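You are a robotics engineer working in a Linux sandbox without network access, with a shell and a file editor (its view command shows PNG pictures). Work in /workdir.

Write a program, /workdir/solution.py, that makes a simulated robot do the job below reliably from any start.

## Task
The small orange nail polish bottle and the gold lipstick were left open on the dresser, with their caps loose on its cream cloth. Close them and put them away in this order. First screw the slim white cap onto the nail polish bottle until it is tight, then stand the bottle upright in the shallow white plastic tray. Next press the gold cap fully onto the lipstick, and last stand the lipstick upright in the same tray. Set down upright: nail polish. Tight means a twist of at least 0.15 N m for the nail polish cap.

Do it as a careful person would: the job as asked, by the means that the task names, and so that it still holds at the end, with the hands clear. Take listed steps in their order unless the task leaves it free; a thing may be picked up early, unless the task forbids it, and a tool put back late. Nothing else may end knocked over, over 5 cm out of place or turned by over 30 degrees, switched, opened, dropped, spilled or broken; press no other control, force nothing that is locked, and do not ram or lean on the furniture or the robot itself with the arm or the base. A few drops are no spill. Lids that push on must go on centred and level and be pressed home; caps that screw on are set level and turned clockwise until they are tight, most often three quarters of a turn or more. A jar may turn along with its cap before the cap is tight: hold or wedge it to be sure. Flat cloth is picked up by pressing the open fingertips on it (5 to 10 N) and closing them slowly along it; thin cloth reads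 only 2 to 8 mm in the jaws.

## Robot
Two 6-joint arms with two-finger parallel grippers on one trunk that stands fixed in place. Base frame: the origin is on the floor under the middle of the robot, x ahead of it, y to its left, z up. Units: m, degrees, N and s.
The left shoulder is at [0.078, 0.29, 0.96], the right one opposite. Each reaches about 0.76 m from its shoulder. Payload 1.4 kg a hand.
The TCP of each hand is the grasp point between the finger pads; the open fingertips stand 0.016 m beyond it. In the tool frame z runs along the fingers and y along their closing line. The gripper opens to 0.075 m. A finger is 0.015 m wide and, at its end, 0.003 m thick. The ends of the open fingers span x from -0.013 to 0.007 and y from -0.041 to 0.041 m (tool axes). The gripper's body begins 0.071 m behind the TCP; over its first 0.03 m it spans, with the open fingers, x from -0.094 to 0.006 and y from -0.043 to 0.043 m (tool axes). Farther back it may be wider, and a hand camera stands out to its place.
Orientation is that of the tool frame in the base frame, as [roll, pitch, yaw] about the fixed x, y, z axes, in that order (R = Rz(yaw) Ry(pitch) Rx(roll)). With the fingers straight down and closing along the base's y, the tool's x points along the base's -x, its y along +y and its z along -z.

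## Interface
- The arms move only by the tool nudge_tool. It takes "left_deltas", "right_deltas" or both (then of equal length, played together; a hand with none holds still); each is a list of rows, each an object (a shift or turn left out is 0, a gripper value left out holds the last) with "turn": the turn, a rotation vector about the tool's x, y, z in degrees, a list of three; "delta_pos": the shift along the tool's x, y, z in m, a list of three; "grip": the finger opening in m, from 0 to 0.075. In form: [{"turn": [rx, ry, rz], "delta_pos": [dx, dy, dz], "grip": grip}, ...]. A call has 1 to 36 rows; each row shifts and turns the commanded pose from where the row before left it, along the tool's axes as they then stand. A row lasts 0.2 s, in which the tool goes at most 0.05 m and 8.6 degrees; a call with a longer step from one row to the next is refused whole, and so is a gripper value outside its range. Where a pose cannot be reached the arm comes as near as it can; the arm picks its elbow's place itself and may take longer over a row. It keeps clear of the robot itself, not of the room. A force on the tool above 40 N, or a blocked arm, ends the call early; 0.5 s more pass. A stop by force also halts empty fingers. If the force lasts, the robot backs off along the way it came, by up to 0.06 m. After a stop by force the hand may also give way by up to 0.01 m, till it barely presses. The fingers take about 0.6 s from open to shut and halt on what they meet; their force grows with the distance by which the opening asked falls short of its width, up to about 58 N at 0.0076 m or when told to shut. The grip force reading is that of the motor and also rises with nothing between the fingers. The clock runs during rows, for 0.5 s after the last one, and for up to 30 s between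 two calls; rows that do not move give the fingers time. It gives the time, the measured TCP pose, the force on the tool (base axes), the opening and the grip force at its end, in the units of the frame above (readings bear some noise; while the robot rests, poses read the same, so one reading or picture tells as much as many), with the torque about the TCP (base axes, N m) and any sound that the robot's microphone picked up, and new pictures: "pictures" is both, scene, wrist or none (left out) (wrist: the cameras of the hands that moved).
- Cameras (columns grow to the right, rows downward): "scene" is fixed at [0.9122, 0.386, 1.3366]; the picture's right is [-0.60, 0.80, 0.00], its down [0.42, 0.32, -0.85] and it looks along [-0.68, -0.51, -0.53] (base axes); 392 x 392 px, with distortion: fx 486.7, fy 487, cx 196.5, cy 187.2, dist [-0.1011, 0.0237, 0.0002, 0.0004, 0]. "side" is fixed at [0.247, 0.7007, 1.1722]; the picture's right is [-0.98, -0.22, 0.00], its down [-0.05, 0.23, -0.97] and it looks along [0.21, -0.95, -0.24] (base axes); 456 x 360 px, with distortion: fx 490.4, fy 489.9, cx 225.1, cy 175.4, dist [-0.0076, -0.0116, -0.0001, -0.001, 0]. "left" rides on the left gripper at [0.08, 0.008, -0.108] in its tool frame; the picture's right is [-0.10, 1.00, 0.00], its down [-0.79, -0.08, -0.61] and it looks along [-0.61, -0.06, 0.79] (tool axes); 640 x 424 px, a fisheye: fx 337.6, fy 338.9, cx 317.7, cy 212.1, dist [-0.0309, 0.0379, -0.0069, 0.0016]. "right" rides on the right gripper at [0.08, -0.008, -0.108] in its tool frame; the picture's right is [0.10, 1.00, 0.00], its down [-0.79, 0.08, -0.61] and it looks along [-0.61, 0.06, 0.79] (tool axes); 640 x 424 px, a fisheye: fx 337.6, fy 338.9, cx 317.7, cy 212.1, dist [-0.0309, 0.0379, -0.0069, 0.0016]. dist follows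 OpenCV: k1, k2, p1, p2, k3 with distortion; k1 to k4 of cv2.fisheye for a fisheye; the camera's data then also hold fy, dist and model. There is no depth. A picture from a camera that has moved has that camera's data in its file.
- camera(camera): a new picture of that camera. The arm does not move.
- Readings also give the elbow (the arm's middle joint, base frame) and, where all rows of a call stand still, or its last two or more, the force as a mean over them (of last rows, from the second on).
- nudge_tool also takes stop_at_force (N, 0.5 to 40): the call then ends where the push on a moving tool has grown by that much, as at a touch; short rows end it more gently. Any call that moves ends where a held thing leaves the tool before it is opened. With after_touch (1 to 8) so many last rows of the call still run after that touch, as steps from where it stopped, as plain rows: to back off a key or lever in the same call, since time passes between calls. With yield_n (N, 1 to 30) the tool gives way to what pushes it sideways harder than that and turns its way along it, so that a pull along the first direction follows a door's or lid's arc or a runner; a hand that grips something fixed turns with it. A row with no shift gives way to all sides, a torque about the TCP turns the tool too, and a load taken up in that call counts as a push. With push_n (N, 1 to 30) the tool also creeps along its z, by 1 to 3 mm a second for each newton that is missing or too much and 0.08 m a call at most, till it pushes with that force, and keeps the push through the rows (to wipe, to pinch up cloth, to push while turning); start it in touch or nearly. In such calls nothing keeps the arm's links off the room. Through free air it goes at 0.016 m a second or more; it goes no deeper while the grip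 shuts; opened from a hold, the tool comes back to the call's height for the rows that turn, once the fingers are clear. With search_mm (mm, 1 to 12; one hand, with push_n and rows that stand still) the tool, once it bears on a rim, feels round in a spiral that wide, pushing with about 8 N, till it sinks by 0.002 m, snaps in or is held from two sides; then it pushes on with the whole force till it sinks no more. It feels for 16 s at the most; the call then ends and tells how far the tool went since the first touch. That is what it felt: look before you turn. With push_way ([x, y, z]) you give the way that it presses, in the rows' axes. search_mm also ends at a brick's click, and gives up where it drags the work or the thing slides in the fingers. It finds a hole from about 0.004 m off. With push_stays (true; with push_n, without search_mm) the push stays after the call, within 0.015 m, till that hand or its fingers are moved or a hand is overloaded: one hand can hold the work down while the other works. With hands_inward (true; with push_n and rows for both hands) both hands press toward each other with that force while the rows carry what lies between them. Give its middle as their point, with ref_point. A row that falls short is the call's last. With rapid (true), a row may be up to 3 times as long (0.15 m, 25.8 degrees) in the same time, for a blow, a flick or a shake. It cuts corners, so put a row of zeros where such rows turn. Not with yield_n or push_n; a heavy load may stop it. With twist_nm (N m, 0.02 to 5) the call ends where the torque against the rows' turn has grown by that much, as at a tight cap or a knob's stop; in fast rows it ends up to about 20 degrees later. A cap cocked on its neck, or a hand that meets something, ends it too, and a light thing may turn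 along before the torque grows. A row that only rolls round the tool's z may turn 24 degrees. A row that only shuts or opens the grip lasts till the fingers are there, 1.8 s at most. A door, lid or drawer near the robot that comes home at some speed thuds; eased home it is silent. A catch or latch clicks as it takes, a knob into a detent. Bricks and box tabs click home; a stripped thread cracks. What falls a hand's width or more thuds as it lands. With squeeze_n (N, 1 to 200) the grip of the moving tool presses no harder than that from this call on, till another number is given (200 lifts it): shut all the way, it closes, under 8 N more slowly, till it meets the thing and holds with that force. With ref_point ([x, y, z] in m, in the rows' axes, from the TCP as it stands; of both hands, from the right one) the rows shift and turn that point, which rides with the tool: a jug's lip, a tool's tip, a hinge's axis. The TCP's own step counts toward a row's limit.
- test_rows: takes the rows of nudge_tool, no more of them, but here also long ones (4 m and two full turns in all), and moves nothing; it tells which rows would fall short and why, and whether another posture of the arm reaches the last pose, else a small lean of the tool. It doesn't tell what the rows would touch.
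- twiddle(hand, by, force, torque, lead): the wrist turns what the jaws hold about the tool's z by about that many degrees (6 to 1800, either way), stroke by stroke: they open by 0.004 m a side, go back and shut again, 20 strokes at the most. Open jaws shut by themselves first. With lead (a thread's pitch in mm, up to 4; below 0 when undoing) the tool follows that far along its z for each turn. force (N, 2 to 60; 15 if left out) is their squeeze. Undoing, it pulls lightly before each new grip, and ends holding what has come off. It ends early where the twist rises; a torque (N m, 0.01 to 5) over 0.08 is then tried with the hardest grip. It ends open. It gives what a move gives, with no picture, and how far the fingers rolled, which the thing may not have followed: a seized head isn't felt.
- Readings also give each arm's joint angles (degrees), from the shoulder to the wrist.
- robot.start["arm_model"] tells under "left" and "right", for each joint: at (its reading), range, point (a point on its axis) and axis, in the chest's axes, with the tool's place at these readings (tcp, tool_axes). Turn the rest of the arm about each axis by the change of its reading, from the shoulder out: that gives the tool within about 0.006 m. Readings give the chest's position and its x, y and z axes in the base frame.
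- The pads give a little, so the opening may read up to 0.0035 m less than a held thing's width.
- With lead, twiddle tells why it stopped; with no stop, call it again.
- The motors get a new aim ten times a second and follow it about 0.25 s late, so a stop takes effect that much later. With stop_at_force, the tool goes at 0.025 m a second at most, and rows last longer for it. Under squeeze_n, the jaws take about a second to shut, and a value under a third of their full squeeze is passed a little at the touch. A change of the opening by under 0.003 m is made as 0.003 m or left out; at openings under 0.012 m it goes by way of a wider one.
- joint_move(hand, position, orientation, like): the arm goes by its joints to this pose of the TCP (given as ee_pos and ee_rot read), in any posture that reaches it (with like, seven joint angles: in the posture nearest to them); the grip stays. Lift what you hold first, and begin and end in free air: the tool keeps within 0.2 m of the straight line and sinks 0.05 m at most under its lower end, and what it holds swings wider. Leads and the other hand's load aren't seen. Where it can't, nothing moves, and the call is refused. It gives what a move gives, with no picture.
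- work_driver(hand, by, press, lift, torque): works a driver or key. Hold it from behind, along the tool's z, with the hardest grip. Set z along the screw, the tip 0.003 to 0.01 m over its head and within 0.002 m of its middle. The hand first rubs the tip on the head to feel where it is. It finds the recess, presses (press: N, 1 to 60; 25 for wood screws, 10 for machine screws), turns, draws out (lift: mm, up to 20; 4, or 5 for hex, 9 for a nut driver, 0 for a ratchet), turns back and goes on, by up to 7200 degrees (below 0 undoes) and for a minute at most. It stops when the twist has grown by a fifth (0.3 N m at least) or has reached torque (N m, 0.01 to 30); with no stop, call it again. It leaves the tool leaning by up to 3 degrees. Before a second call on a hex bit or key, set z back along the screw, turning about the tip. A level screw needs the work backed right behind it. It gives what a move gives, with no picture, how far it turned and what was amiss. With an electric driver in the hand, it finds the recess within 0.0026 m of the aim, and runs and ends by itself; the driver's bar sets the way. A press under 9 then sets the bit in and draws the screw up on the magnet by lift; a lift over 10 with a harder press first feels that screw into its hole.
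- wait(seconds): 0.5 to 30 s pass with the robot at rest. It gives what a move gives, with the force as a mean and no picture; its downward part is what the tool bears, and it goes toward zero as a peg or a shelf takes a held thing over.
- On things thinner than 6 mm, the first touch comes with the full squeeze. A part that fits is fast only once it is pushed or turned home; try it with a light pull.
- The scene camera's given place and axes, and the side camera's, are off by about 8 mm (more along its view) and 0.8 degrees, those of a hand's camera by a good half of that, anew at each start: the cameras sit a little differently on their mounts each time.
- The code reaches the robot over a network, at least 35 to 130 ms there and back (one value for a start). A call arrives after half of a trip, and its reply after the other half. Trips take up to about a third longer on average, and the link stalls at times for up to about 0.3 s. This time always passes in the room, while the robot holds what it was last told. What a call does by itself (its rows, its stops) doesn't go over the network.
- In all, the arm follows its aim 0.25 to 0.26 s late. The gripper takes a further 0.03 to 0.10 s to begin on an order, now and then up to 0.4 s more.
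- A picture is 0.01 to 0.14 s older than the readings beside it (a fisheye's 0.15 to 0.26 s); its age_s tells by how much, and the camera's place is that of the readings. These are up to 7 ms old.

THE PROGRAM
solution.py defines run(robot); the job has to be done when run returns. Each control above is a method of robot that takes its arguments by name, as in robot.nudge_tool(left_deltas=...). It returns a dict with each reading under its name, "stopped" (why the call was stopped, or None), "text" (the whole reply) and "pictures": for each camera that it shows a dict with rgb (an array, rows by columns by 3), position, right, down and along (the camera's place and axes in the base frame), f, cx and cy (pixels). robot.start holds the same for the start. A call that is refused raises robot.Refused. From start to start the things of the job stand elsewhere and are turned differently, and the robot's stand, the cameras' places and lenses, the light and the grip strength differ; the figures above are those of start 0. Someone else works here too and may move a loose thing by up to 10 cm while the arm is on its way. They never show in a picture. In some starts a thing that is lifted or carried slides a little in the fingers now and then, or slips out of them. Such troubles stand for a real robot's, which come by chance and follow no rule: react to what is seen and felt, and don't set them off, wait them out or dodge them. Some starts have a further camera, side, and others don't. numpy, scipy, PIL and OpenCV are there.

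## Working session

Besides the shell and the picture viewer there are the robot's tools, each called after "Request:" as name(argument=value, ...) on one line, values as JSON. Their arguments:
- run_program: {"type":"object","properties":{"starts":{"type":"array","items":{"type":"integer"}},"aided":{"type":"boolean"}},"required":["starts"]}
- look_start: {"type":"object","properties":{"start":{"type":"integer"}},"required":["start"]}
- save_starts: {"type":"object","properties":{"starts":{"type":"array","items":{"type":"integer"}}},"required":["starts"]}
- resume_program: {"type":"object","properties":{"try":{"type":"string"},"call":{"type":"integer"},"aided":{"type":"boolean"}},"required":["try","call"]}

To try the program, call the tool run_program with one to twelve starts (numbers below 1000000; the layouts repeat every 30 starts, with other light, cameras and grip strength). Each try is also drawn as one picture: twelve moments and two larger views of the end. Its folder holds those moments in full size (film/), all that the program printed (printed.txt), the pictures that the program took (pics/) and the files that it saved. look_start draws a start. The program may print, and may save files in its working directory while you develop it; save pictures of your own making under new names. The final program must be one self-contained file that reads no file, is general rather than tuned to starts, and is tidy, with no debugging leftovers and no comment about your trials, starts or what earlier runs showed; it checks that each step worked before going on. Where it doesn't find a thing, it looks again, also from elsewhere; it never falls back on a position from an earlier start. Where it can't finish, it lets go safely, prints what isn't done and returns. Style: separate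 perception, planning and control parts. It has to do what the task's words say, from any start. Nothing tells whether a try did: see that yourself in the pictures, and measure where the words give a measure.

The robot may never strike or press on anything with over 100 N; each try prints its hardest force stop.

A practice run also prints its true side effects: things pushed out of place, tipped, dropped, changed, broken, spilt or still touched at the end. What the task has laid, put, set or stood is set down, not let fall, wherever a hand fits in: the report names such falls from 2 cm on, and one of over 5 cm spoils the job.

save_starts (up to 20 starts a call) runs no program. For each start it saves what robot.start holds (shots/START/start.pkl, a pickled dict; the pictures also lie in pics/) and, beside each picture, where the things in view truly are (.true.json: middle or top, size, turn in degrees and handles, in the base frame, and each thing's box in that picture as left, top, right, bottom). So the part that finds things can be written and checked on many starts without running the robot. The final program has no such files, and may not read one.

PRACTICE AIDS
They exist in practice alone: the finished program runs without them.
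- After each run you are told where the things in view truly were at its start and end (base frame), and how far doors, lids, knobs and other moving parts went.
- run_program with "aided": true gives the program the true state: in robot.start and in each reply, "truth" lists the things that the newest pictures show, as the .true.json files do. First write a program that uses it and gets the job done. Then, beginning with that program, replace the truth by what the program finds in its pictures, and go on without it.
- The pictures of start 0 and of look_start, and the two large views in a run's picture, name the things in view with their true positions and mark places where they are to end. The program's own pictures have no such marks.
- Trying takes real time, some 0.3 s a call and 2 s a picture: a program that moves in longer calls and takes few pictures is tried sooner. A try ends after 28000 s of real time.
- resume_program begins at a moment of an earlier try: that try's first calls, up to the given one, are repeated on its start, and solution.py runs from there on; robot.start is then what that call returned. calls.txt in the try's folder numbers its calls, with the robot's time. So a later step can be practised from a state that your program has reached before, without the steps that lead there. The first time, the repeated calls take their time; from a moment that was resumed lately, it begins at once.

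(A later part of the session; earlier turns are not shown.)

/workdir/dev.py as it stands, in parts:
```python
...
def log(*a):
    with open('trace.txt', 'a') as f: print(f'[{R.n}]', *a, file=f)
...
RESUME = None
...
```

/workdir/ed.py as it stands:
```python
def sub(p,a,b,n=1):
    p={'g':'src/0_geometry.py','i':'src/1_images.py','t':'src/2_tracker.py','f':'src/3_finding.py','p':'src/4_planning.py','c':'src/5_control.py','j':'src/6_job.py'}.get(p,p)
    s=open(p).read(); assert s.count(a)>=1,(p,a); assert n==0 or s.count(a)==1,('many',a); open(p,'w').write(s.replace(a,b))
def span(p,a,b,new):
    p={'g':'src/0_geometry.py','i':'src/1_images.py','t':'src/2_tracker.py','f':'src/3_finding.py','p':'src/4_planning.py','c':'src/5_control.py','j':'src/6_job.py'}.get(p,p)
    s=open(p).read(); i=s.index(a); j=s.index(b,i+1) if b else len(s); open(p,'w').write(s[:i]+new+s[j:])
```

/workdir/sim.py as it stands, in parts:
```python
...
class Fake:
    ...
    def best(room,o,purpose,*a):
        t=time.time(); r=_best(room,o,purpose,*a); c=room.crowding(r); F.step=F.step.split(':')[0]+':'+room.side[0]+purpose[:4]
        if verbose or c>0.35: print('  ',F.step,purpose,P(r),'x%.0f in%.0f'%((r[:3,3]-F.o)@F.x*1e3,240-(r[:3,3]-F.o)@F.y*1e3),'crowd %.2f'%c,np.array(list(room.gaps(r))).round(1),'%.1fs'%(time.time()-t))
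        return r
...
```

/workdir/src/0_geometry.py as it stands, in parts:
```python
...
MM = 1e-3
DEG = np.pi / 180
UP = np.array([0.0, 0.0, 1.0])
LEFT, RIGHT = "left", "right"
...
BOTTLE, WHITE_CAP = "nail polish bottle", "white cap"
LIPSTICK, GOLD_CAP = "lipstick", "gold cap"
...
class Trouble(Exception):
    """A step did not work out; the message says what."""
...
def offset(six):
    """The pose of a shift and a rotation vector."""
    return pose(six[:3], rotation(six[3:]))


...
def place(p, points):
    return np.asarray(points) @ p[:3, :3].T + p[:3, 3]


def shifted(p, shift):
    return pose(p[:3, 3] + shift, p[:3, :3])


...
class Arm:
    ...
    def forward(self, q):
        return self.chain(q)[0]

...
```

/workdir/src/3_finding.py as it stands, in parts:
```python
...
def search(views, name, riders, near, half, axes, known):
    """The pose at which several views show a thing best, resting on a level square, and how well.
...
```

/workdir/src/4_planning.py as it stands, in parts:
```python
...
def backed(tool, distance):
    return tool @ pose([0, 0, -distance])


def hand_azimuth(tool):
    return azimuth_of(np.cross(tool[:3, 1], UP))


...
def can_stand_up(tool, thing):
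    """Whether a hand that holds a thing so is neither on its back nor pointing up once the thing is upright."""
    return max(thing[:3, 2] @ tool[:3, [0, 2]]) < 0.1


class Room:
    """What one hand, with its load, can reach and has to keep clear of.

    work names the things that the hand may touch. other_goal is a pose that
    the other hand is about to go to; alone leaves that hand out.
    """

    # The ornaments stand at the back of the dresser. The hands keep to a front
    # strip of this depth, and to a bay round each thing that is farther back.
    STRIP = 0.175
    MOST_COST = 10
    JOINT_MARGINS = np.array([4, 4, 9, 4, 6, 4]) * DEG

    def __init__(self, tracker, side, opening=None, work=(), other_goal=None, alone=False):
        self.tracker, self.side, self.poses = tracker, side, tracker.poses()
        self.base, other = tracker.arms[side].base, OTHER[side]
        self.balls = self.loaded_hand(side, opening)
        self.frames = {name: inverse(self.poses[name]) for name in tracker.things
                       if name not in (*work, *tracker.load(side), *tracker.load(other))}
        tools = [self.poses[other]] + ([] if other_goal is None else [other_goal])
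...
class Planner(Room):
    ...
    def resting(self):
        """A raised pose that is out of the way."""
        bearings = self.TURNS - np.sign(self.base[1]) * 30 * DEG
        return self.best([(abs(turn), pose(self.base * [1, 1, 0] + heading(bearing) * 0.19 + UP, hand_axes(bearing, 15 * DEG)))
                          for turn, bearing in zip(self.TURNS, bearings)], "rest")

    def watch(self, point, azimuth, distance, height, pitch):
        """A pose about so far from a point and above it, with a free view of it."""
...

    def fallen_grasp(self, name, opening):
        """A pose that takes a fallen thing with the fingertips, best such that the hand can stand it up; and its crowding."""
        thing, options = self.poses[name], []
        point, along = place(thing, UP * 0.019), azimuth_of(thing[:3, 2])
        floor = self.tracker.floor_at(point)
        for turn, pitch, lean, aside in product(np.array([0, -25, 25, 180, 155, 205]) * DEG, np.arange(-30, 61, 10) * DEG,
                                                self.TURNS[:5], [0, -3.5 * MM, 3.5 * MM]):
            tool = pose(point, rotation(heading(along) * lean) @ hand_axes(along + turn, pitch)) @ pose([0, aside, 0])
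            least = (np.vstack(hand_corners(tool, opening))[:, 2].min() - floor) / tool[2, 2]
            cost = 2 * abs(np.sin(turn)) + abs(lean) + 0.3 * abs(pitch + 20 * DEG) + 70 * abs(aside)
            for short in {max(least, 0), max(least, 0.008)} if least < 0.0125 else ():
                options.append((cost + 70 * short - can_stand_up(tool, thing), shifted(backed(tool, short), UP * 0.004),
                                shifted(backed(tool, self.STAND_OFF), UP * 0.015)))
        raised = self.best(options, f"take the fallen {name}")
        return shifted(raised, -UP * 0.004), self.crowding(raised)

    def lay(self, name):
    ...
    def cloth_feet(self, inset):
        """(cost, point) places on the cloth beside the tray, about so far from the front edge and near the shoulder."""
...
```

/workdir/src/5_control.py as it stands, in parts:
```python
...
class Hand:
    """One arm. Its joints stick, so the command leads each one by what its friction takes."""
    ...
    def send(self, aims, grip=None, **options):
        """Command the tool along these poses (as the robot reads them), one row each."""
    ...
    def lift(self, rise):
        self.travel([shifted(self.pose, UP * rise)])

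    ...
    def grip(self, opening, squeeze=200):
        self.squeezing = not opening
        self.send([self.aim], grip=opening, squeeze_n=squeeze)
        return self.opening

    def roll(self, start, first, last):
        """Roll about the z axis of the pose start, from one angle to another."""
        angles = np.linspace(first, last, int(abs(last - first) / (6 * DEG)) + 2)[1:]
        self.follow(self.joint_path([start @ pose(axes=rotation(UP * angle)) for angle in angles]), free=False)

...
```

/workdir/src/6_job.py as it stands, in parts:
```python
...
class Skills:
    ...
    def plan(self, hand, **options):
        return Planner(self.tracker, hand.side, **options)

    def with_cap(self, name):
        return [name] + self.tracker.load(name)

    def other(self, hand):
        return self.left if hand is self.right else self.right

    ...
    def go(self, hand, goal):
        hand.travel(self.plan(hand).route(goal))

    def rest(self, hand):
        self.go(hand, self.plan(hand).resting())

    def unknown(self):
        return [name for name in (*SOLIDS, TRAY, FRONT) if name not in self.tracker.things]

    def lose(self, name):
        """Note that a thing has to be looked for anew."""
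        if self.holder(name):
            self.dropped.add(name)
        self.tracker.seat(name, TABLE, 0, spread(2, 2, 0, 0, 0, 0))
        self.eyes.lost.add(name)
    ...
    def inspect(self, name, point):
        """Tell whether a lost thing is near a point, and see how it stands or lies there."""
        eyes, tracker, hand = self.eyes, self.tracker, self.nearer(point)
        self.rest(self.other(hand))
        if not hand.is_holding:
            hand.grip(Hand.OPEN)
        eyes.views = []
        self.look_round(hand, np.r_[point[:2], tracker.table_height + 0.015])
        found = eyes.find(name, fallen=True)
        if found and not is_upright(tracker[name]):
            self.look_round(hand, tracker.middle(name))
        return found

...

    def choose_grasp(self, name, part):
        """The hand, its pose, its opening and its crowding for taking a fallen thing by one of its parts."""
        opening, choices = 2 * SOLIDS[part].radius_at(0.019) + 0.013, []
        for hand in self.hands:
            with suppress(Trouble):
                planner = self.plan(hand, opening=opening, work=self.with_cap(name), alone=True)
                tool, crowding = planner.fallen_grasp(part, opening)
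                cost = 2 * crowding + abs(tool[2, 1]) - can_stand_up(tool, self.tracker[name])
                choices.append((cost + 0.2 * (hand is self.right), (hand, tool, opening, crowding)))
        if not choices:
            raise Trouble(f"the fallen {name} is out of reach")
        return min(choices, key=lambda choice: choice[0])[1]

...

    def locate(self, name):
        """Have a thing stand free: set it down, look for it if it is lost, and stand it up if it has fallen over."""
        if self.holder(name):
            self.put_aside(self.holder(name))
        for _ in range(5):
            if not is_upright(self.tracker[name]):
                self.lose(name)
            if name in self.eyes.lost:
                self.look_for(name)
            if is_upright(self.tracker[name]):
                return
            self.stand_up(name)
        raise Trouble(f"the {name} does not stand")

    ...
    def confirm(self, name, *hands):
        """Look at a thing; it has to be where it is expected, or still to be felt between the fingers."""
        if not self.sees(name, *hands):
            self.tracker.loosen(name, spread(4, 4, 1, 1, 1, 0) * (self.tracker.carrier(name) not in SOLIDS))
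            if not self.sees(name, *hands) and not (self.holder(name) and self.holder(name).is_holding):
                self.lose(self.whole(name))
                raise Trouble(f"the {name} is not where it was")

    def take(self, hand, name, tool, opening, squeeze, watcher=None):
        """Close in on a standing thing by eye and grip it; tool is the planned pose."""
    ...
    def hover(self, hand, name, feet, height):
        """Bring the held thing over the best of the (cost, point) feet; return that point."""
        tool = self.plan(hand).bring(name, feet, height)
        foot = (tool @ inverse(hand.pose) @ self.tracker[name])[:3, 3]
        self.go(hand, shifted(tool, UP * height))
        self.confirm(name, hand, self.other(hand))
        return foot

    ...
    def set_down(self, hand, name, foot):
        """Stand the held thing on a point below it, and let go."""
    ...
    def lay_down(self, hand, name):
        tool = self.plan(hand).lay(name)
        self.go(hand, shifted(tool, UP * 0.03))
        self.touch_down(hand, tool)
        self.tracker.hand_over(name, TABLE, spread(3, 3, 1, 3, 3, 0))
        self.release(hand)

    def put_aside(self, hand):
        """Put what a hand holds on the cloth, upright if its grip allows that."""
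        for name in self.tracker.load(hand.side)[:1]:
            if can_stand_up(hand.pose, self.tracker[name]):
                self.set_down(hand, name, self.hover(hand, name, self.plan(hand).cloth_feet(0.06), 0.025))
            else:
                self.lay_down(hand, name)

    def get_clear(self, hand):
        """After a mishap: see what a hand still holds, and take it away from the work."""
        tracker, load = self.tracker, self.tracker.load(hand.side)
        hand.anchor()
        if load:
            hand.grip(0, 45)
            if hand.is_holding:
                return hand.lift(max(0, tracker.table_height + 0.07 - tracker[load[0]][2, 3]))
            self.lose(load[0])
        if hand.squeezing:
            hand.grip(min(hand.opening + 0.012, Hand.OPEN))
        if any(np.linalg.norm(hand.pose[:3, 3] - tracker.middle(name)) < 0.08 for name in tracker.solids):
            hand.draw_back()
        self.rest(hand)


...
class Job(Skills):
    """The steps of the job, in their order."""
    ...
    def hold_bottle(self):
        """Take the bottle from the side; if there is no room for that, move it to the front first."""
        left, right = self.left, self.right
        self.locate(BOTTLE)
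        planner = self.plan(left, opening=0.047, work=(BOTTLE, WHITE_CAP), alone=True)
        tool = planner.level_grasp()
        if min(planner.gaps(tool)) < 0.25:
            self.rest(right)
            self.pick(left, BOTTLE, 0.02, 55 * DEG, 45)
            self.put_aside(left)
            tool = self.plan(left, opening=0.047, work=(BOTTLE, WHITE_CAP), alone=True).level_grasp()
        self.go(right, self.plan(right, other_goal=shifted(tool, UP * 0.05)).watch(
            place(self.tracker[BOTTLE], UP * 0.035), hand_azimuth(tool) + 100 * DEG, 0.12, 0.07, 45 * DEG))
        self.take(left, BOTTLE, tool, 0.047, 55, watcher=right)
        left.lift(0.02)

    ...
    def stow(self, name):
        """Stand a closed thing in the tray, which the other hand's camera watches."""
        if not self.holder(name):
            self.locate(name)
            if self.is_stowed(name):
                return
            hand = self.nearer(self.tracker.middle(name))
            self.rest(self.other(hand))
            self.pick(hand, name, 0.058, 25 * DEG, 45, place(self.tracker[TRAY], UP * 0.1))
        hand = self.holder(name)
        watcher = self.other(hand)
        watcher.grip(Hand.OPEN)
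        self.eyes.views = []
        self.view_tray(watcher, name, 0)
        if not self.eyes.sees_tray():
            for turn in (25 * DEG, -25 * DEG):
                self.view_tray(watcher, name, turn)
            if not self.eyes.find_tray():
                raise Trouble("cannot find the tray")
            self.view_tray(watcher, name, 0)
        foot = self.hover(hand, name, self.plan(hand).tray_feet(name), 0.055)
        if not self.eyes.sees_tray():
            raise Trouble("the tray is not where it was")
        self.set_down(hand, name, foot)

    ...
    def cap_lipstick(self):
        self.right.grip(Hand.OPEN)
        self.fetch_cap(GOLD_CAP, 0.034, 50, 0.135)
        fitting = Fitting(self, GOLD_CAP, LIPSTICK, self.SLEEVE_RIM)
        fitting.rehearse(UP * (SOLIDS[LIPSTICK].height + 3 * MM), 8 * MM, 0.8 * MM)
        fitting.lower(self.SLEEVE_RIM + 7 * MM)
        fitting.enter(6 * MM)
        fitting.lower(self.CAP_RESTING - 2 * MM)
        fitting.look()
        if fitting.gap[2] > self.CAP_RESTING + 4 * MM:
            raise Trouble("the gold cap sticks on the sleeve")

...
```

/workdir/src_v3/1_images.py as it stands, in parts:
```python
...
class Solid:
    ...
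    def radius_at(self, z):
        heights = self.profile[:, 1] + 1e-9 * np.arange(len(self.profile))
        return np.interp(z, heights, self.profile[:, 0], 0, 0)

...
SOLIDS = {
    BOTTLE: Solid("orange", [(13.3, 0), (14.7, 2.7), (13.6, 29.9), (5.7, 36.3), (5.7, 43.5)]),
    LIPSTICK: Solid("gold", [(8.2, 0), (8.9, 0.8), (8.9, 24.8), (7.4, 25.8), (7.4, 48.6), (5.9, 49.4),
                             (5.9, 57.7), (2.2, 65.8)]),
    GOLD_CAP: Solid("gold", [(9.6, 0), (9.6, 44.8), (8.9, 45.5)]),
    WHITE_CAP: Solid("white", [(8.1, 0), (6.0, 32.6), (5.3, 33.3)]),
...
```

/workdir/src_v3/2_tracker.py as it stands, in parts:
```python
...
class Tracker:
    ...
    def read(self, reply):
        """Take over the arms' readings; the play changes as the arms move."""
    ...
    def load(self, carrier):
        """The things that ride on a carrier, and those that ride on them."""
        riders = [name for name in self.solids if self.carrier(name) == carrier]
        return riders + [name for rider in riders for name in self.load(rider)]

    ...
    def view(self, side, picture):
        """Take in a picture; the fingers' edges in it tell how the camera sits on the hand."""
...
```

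```bash
cd /workdir && cat sim.py | head -120; cat build.py
```

```text
# kinematics-only rehearsal of the job on saved layouts
from lg import *
import lay,time
def P(p): return '(%.0f %.0f %.0f az%.0f p%.0f)' % (*(p[:3, 3] * 1e3), hand_azimuth(p) / DEG, np.degrees(np.arccos(-p[2, 2])))
class Fake:
    Refused=RuntimeError
    def __init__(s,n,verbose):
        s.start=pickle.load(open(f'shots/{n%30}/start.pkl','rb')); s.d,s.o,s.x,s.y=lay.full(n) if n<1000 else lay.rand(n); s.verbose=verbose; s.off={h:lay.offsets(n,h) for h in(LEFT,RIGHT)}
        s.arms={h:Arm(s.start,h) for h in(LEFT,RIGHT)}; s.aim={h:read_pose(s.start,h) for h in s.arms}
        s.q={h:a.solve(s.aim[h],np.array(s.start[h+'_joint angles'])[Arm.JOINTS]*DEG)[0] for h,a in s.arms.items()}; s.w={h:0.075 for h in s.arms}; s.t=0; s.worst={}; s.step=''
    def rec(s,k,v):
        if v<s.worst.get(k,(9,))[0]: s.worst[k]=(v,s.step+' '+getattr(s,'at',''))
    def check(s,h,room):
        s.at=h[0]+P(s.arms[h].forward(s.q[h]+s.off[h]))
        tool=s.arms[h].forward(s.q[h]+s.off[h]); pts,r=placed_balls(tool,room.balls,room.base); X=(pts-s.o)@s.x; I=0.24-(pts-s.o)@s.y; Z=pts[:,2]-0.802
        s.rec('flow',(outside(np.abs(X-0.05)-0.09,0.186-I,0.13-Z,Z-0.32)-r).min()); s.rec('box',(outside(np.hypot(X,I-0.24)-0.062,Z-0.16)-r).min())
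        s.rec('lamp',(outside(np.hypot(X-0.303,I-0.341)-0.128,0.22-Z)-r).min()); s.rec('top',(outside(-I,Z)-r).min())
        s.rec('beam',(outside(pts[:,0]-0.15,pts[:,2]-0.835)-r).min())
        cl,ce,sz=room.other_hand; near=np.minimum(cl.query(pts)[0],(cdist(pts,ce)-sz).min(1))-r; s.rec('elbow',s.q[h][2]/DEG/1e3); s.rec('hand',near[(pts-tool[:3,3])@tool[:3,2]<-0.04].min())
        if TRAY in room.frames: l=place(room.frames[TRAY],pts); s.rec('tray',(outside(np.abs(Tray.beyond_wall(l))-0.001,l[:,2]-0.035)-r).min())
        for n,f in room.frames.items():
            if n in SOLIDS and n not in s.work: l=place(f,pts); s.rec('thing',(outside(np.hypot(l[:,0],l[:,1])-SOLIDS[n].radius,l[:,2]-SOLIDS[n].height)-r).min())
    def nudge_tool(s,**k):
        for h,a in s.arms.items():
            rows=k.get(h+'_deltas',[])
            if len(rows)>4: room=Room(s.job.tracker,h)
            for i,r in enumerate(rows):
                s.aim[h]=s.aim[h]@offset(np.r_[r['delta_pos'],np.array(r['turn'])*DEG]); q,miss=a.solve(s.aim[h],s.q[h]); s.rec('miss',-miss)
                sl=np.array([0.2,0.8,0.5,0.35,0.3,0.2])*DEG; s.q[h]=np.clip(s.q[h],q-sl,q+sl); s.t+=0.2
                if 'grip' in r: s.w[h]=r['grip'] or s.width(h)
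                if len(rows)>4 and i%2 and not s.contact: s.check(h,room)
        return s.reply()
    def width(s,h):
        T=s.job.tracker; return max(2*SOLIDS[n].radius_at(l[2]) for n in SOLIDS for l in [place(inverse(T[n]),T[h][:3,3])] if np.hypot(*l[:2])<0.02)
    def wait(s,**k): return s.reply()
    def reply(s):
        o=dict(stopped=None,text=''); s.t+=0.65
        for h,a in s.arms.items():
            p=a.forward(s.q[h]); o.update({h+'_ee_pos':p[:3,3],h+'_ee_rot':Rotation.from_matrix(p[:3,:3]).as_euler('xyz',degrees=True),h+'_joint angles':np.insert(s.q[h]/DEG,2,0),h+'_width':s.w[h],h+'_torque':np.array([0,0,(1 if h==RIGHT else -1)*0.5*(s.rolled>4.7)]),h+'_ft_force':np.zeros(3)})
        return o
    rolled=0; contact=False; work=()
def simulate(n,verbose=False,moved={}):
    F=Fake(n,verbose); job=F.job=Job(F); T=job.tracker; d=F.d
    def look(side,names=tuple(SOLIDS),b=None):
        if not T.things:
            T.state[T.blocks[LEFT,'joints']]=F.off[LEFT]; T.state[T.blocks[RIGHT,'joints']]=F.off[RIGHT]; T.state[T.blocks[TABLE]]=0.802; sg=T.STANDING
            for k,t in TN.items(): T.put(k,TABLE,pose([*(F.o+moved[k][0]*F.x+(0.24-moved[k][1])*F.y if k in moved else d[t]['centre'])[:2],0.802]),sg); job.eyes.missed[k]=0
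            T.put(TRAY,TABLE,pose([*d['pod tray']['centre'][:2],0.802],rotation(UP*d['pod tray']['yaw']*DEG)),sg)
            T.put(FRONT,TABLE,pose(F.o+0.24*F.y+0.25*F.x+UP*0.802,rotation(UP*azimuth_of(-F.y))),sg)
        job.eyes.views=[None]; return list(names)
    job.eyes.look=look; job.eyes.views=[None]; job.eyes.shows=lambda *a:False; job.eyes.find_tray=job.eyes.sees_tray=lambda *a:True
    def roll(h,start,a,b): F.rolled+=max(0,b-a); _roll(h,start,a,b)
    def sink(h,goal,fall,lift_first=True):
        low=min([(goal@inverse(h.pose)@T[k])[2,3] for k in T.load(h.side)]+[1])-0.802
        F.contact=low<0.002; _sink(h,shifted(goal,UP*max(0,-low)),fall,lift_first); F.contact=False
    def best(room,o,purpose,*a):
        t=time.time(); r=_best(room,o,purpose,*a); c=room.crowding(r); F.step=F.step.split(':')[0]+':'+room.side[0]+purpose[:4]
        if verbose or c>0.35: print('  ',F.step,purpose,P(r),'x%.0f in%.0f'%((r[:3,3]-F.o)@F.x*1e3,240-(r[:3,3]-F.o)@F.y*1e3),'crowd %.2f'%c,np.array(list(room.gaps(r))).round(1),'%.1fs'%(time.time()-t))
        return r
    Hand.roll,Hand.sink,Room.best=roll,sink,best; Hand.press=lambda h,*a,**k:setattr(h,'snapped',SNAP.pop(0) if SNAP else True)
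    for name,f in _steps.items():
        def g(f=f,name=name): F.step=name; F.work=(BOTTLE,WHITE_CAP) if name in('cap_bottle','screw','stow_bottle') else (LIPSTICK,GOLD_CAP); return f(job)
        setattr(job,name,g)
    import io,contextlib
    job.PATIENCE=1
    with contextlib.redirect_stdout(io.StringIO()) as so: job.run()
    print(so.getvalue().replace('Done.\n',''),end='')
    print(n,'t%.0f'%F.t,' '.join('%s %.0f(%s)'%(k,v*1e3,st) for k,(v,st) in F.worst.items() if v<dict(miss=-0.001,top=0.004,elbow=0.03,hand=0.012).get(k,0.014)))
_roll,_sink,_best=Hand.roll,Hand.sink,Room.best; SNAP=[]
_steps={n:getattr(Job,n) for n in('survey','cap_bottle','screw','stow_bottle','cap_lipstick','press','stow_lipstick')}
if __name__=='__main__':
    v='v' in sys.argv
    for n in [int(a) for a in sys.argv[1:] if a.isdigit()]:
        SNAP[:]=[False]*('nosnap' in sys.argv); simulate(n,v)
import sys,glob
src=''.join(open(f).read() for f in sorted(glob.glob('src/[0-9]_*.py')))
for extra in sys.argv[1:]: src+=open(extra).read()
open('solution.py','w').write(src.rstrip()+'\n')
compile(src,'solution.py','exec')
print(len(src.splitlines()),'lines')
```

```bash
cd /workdir && for d in runs/02[3-9]_* runs/03[0-1]_*; do n=$(grep -c "^Trying" $d/printed.txt); if [ "$n" != 0 ]; then echo "$d: $(grep '^Trying' $d/printed.txt | cut -c11-90 | uniq | head -3 | tr '\n' '|')"; fi; done; ls runs/030_start202
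```

```text
runs/023_start0: set the gold cap on the lipstick: stopped in row 15 (right hand): the force on t|
runs/023_start1: screw the white cap tight: the nail polish bottle is not where it was|
runs/023_start2: screw the white cap tight: the nail polish bottle is not where it was|
runs/025_start0: set the white cap on the nail polish: the white cap is not where it was|
runs/025_start1: press the gold cap home: the gold cap does not snap on|
runs/025_start22: press the gold cap home: the gold cap does not snap on|
runs/025_start7: press the gold cap home: the gold cap does not snap on|
runs/026_start0: set the white cap on the nail polish: the white cap is not where it was|set the white cap on the nail polish: the white cap does not go onto the nail po|
runs/026_start1: stand the nail polish in the tray: stopped in row 6 (right hand): the held thing|stand the nail polish in the tray: cannot find the nail polish bottle|
runs/026_start104: screw the white cap tight: the robot refuses: it found no way there; nothing mov|get clear: the right arm is held back|screw the white cap tight: the robot refuses: it found no way there; nothing mov|
runs/026_start7: stand the nail polish in the tray: the left arm is held back|stand the nail polish in the tray: the robot refuses: it found no way there; not|
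runs/027_start104: stand the lipstick in the tray: the left hand finds no way to bring the lipstick|stand the nail polish in the tray: the left hand finds no way to take the nail p|
runs/027_start128: stand the nail polish in the tray: the right arm is held back|
runs/027_start129: screw the white cap tight: the left arm is held back|stand the nail polish in the tray: the left hand has met something|get clear: the left hand has met something|
runs/027_start130: stand the nail polish in the tray: the right arm is held back|stand the nail polish in the tray: the right hand cannot reach [ 0.38 -0.09  0.9|get clear: the right arm is held back|
runs/027_start135: screw the white cap tight: the left hand has met something|get clear: the left hand has met something|
runs/027_start138: stand the lipstick in the tray: cannot find the tray|stand the nail polish in the tray: the right arm is held back|get clear: the left arm is held back|
runs/028_start140: find the things: cannot find the lipstick and the tray|find the things: cannot find the lipstick|
runs/028_start143: press the gold cap home: the gold cap is not where it was|
runs/028_start146: set the gold cap on the lipstick: the gold cap is not where it was|let go: the gold cap is not where it was|
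runs/029_start148: screw the white cap tight: the left hand finds no way to offer the cap|
runs/029_start152: find the things: the right arm is held back|
runs/030_start200: screw the white cap tight: stopped in row 6 (left hand): the held thing left the|screw the white cap tight: stopped in row 8 (left hand): the held thing left the|screw the white cap tight: the nail polish bottle is not where it was|
runs/030_start201: stand the nail polish in the tray: the right arm is held back|set the gold cap on the lipstick: the left hand has met something|
runs/030_start202: stand the nail polish in the tray: the left arm is held back|get clear: the left arm is held back|
runs/031_start200: stand the nail polish in the tray: the right hand has met something|
runs/031_start201: set the gold cap on the lipstick: the left hand has met something|
runs/031_start202: stand the nail polish in the tray: the right arm is held back|get clear: the right arm is held back|
runs/031_start213: set the white cap on the nail polish: injected drop|
runs/031_start214: set the white cap on the nail polish: injected drop|set the white cap on the nail polish: the left hand cannot reach [0.53 0.16 0.87|
runs/031_start215: set the gold cap on the lipstick: injected drop|
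runs/031_start216: set the gold cap on the lipstick: injected drop|
runs/031_start217: stand the nail polish in the tray: stopped in row 6 (right hand): the held thing|stand the nail polish in the tray: the left hand has met something|stand the nail polish in the tray: the right hand has met something|
runs/031_start218: stand the lipstick in the tray: injected drop|
runs/031_start219: stand the nail polish in the tray: the left arm is held back|get clear: the left arm is held back|stand the nail polish in the tray: injected drop|
runs/031_start220: screw the white cap tight: injected drop|screw the white cap tight: stopped in row 6 (left hand): the held thing left the|screw the white cap tight: the nail polish bottle is not where it was|
calls.txt
film
film.png
pics
printed.txt
solution.py
```

```bash
cd /workdir && cat > e1.py <<'EOF'
from ed import *
sub('j','''        self.go(hand, self.plan(hand).resting())
''','''        self.go(hand, self.plan(hand).resting())
        hand.open_wide()

    def look_on(self, watcher, point, tool):
        """Let one hand's camera watch a point from the side, where the other hand works at the pose tool."""
        azimuth = hand_azimuth(tool) - np.sign(watcher.arm.base[1]) * 100 * DEG
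        watcher.open_wide()
        planner = self.plan(watcher, other_goal=shifted(tool, UP * 0.05))
        self.go(watcher, planner.watch(point, azimuth, 0.12, 0.07, 45 * DEG))
''')
sub('j','''        if not hand.is_holding:
            hand.grip(Hand.OPEN)
        eyes.views = []''','''        hand.open_wide()
        eyes.views = []''')
sub('j','''        self.go(right, self.plan(right, other_goal=shifted(tool, UP * 0.05)).watch(
            place(self.tracker[BOTTLE], UP * 0.035), hand_azimuth(tool) + 100 * DEG, 0.12, 0.07, 45 * DEG))
''','''        self.look_on(right, place(self.tracker[BOTTLE], UP * 0.035), tool)
''')
sub('j','watcher.grip(Hand.OPEN)','watcher.open_wide()')
sub('j','self.right.grip(Hand.OPEN)','self.right.open_wide()')
sub('c','''    def roll(self, start, first, last):''','''    def open_wide(self):
        """Take empty fingers out of the camera's view."""
        if not self.is_holding and self.opening < self.OPEN - 5 * MM:
            self.grip(self.OPEN)

    def roll(self, start, first, last):''')
span('j','    def choose_grasp(','    def locate(','''    def choose_grasp(self, name, part, to_stand=True):
        """The hand, its pose, its opening and its crowding for taking a fallen thing by one of its parts."""
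        opening, choices = 2 * SOLIDS[part].radius_at(0.019) + 0.013, []
        for hand in self.hands:
            with suppress(Trouble):
                planner = self.plan(hand, opening=opening, work=self.with_cap(name))
                tool = planner.fallen_grasp(part, opening, to_stand)
                crowding, stands = planner.crowding(shifted(tool, UP * 0.004)), can_stand_up(tool, self.tracker[name])
                cost = 2 * (crowding + (crowding > Room.CRAMPED)) + abs(tool[2, 1]) - to_stand * stands
                choices.append((cost + 0.3 * (hand is self.hands[self.troubles % 2]), (hand, tool, opening, crowding)))
        if not choices:
            raise Trouble(f"the fallen {name} is out of reach")
        return min(choices, key=lambda choice: choice[0])[1]

    def stand_up(self, name):
        """Stand a fallen thing on the cloth; if it lies the wrong way for that, lay it down better.

        A closed lipstick is taken by its cap, and so is a bottle whose body leaves no room for the fingers.
        """
        for hand in self.hands:
            self.put_aside(hand)
            self.rest(hand)
        top = self.with_cap(name)[-1]
        hand, tool, opening, crowding = self.choose_grasp(name, name if name == BOTTLE else top)
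        dangles = name == BOTTLE != top and crowding > Room.CRAMPED
        if dangles:
            hand, tool, opening, _ = self.choose_grasp(name, top, to_stand=False)
        self.take(hand, name, tool, opening, 45)
        hand.lift(0.045)
        if dangles:
            self.lay_down(hand, name)
        self.put_aside(hand)

''')
span('j','    def put_aside(','    def get_clear(','''    def put_aside(self, hand):
        """Put what a hand holds on the cloth, upright if its grip allows that."""
        for name in self.tracker.load(hand.side)[:1]:
            if not can_stand_up(hand.pose, self.tracker[name]):
                return self.lay_down(hand, name)
            foot = self.hover(hand, name, self.plan(hand).cloth_feet(0.06), 0.025)
            if self.tracker[hand.side, "camera"][2, 3] < foot[2] + 0.05 and not self.other(hand).is_holding:
                self.look_on(self.other(hand), foot + UP * 0.035, hand.pose)
                self.confirm(name, self.other(hand))
            self.set_down(hand, name, foot)

''')
sub('p','''    MOST_COST = 10
''','''    MOST_COST, CRAMPED = 10, 0.85
''')
sub('p','''    def fallen_grasp(self, name, opening):
        """A pose that takes a fallen thing with the fingertips, best such that the hand can stand it up; and its crowding."""''','''    def fallen_grasp(self, name, opening, to_stand):
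        """A pose that takes a fallen thing with the fingertips; if it is to stand, best one that allows that."""''')
sub('p','''                options.append((cost + 70 * short - can_stand_up(tool, thing), shifted(backed(tool, short), UP * 0.004),
                                shifted(backed(tool, self.STAND_OFF), UP * 0.015)))
        raised = self.best(options, f"take the fallen {name}")
        return shifted(raised, -UP * 0.004), self.crowding(raised)
''','''                options.append((cost + 70 * short - to_stand * can_stand_up(tool, thing),
                                shifted(backed(tool, short), UP * 0.004), shifted(backed(tool, self.STAND_OFF), UP * 0.015)))
        return shifted(self.best(options, f"take the fallen {name}"), -UP * 0.004)
''')
EOF
python3 e1.py && cat > x.py <<'EOF'
STOP_AT_TROUBLE=False
import re
START = int(re.search(r'start(\d+)', os.getcwd()).group(1))
exec(open('/workdir/inj.py').read())
_drive = Hand.drive
def _inj(h, aims):
    d = DROPS.get(START)
    if d and not RESUME and h.side == d[1] and h.tracker.load(h.side)[:1] == [d[0]] and sys._getframe(3).f_code.co_name == 'go':
        if d[2] > 0: DROPS[START] = (d[0], d[1], d[2] - 1, *d[3:])
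        else:
            del DROPS[START]
            ps = [h.arm.forward(q) for q in aims]; k = max(1, int(d[3] * len(ps)) - 2)
            ps = [p @ offset(np.r_[0, 0, 0, d[4], d[5], 0] * DEG * min(1, (i + 1) / k)) for i, p in enumerate(ps)]
            h.send(ps[:k]); h.send(ps[k:k + 4], grip=h.opening + 0.008); h.send([h.aim], grip=0)
            log('INJECTED DROP', d)
            raise Trouble('injected drop')
    _drive(h, aims)
Hand.drive = _inj
def _stop(j): raise SystemError
if START in UNTIL_BOTTLE: Job.cap_lipstick = _stop
EOF
cat > inj.py <<'EOF'
# start: (thing, hand, n-th long move with it, share, tilt about tool x,y)
DROPS = {222: (BOTTLE, LEFT, 0, 0.75, 0, 0), 227: (BOTTLE, RIGHT, 0, 0.3, 0, -20), 228: (BOTTLE, RIGHT, 0, 0.8, 0, 0), 229: (BOTTLE, RIGHT, 0, 0.6, -15, -15),
         230: (BOTTLE, RIGHT, 0, 0.9, 0, -25), 231: (BOTTLE, LEFT, 0, 0.85, 15, 0), 232: (LIPSTICK, LEFT, 0, 0.8, 0, 0), 233: (LIPSTICK, LEFT, 0, 0.5, 10, 0)}
UNTIL_BOTTLE = {s for s, d in DROPS.items() if d[0] in (BOTTLE, WHITE_CAP)}
EOF
python3 - <<'EOF'
s=open('/workdir/x.py').read().replace("exec(open('/workdir/inj.py').read())\n","")
open('/workdir/x.py','w').write(s)
EOF
python3 build.py dev.py inj.py x.py && OMP_NUM_THREADS=1 python3 sim.py 0 12 2>&1 | tail
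```

```text
2274 lines
0 t220 
12 t220 
```

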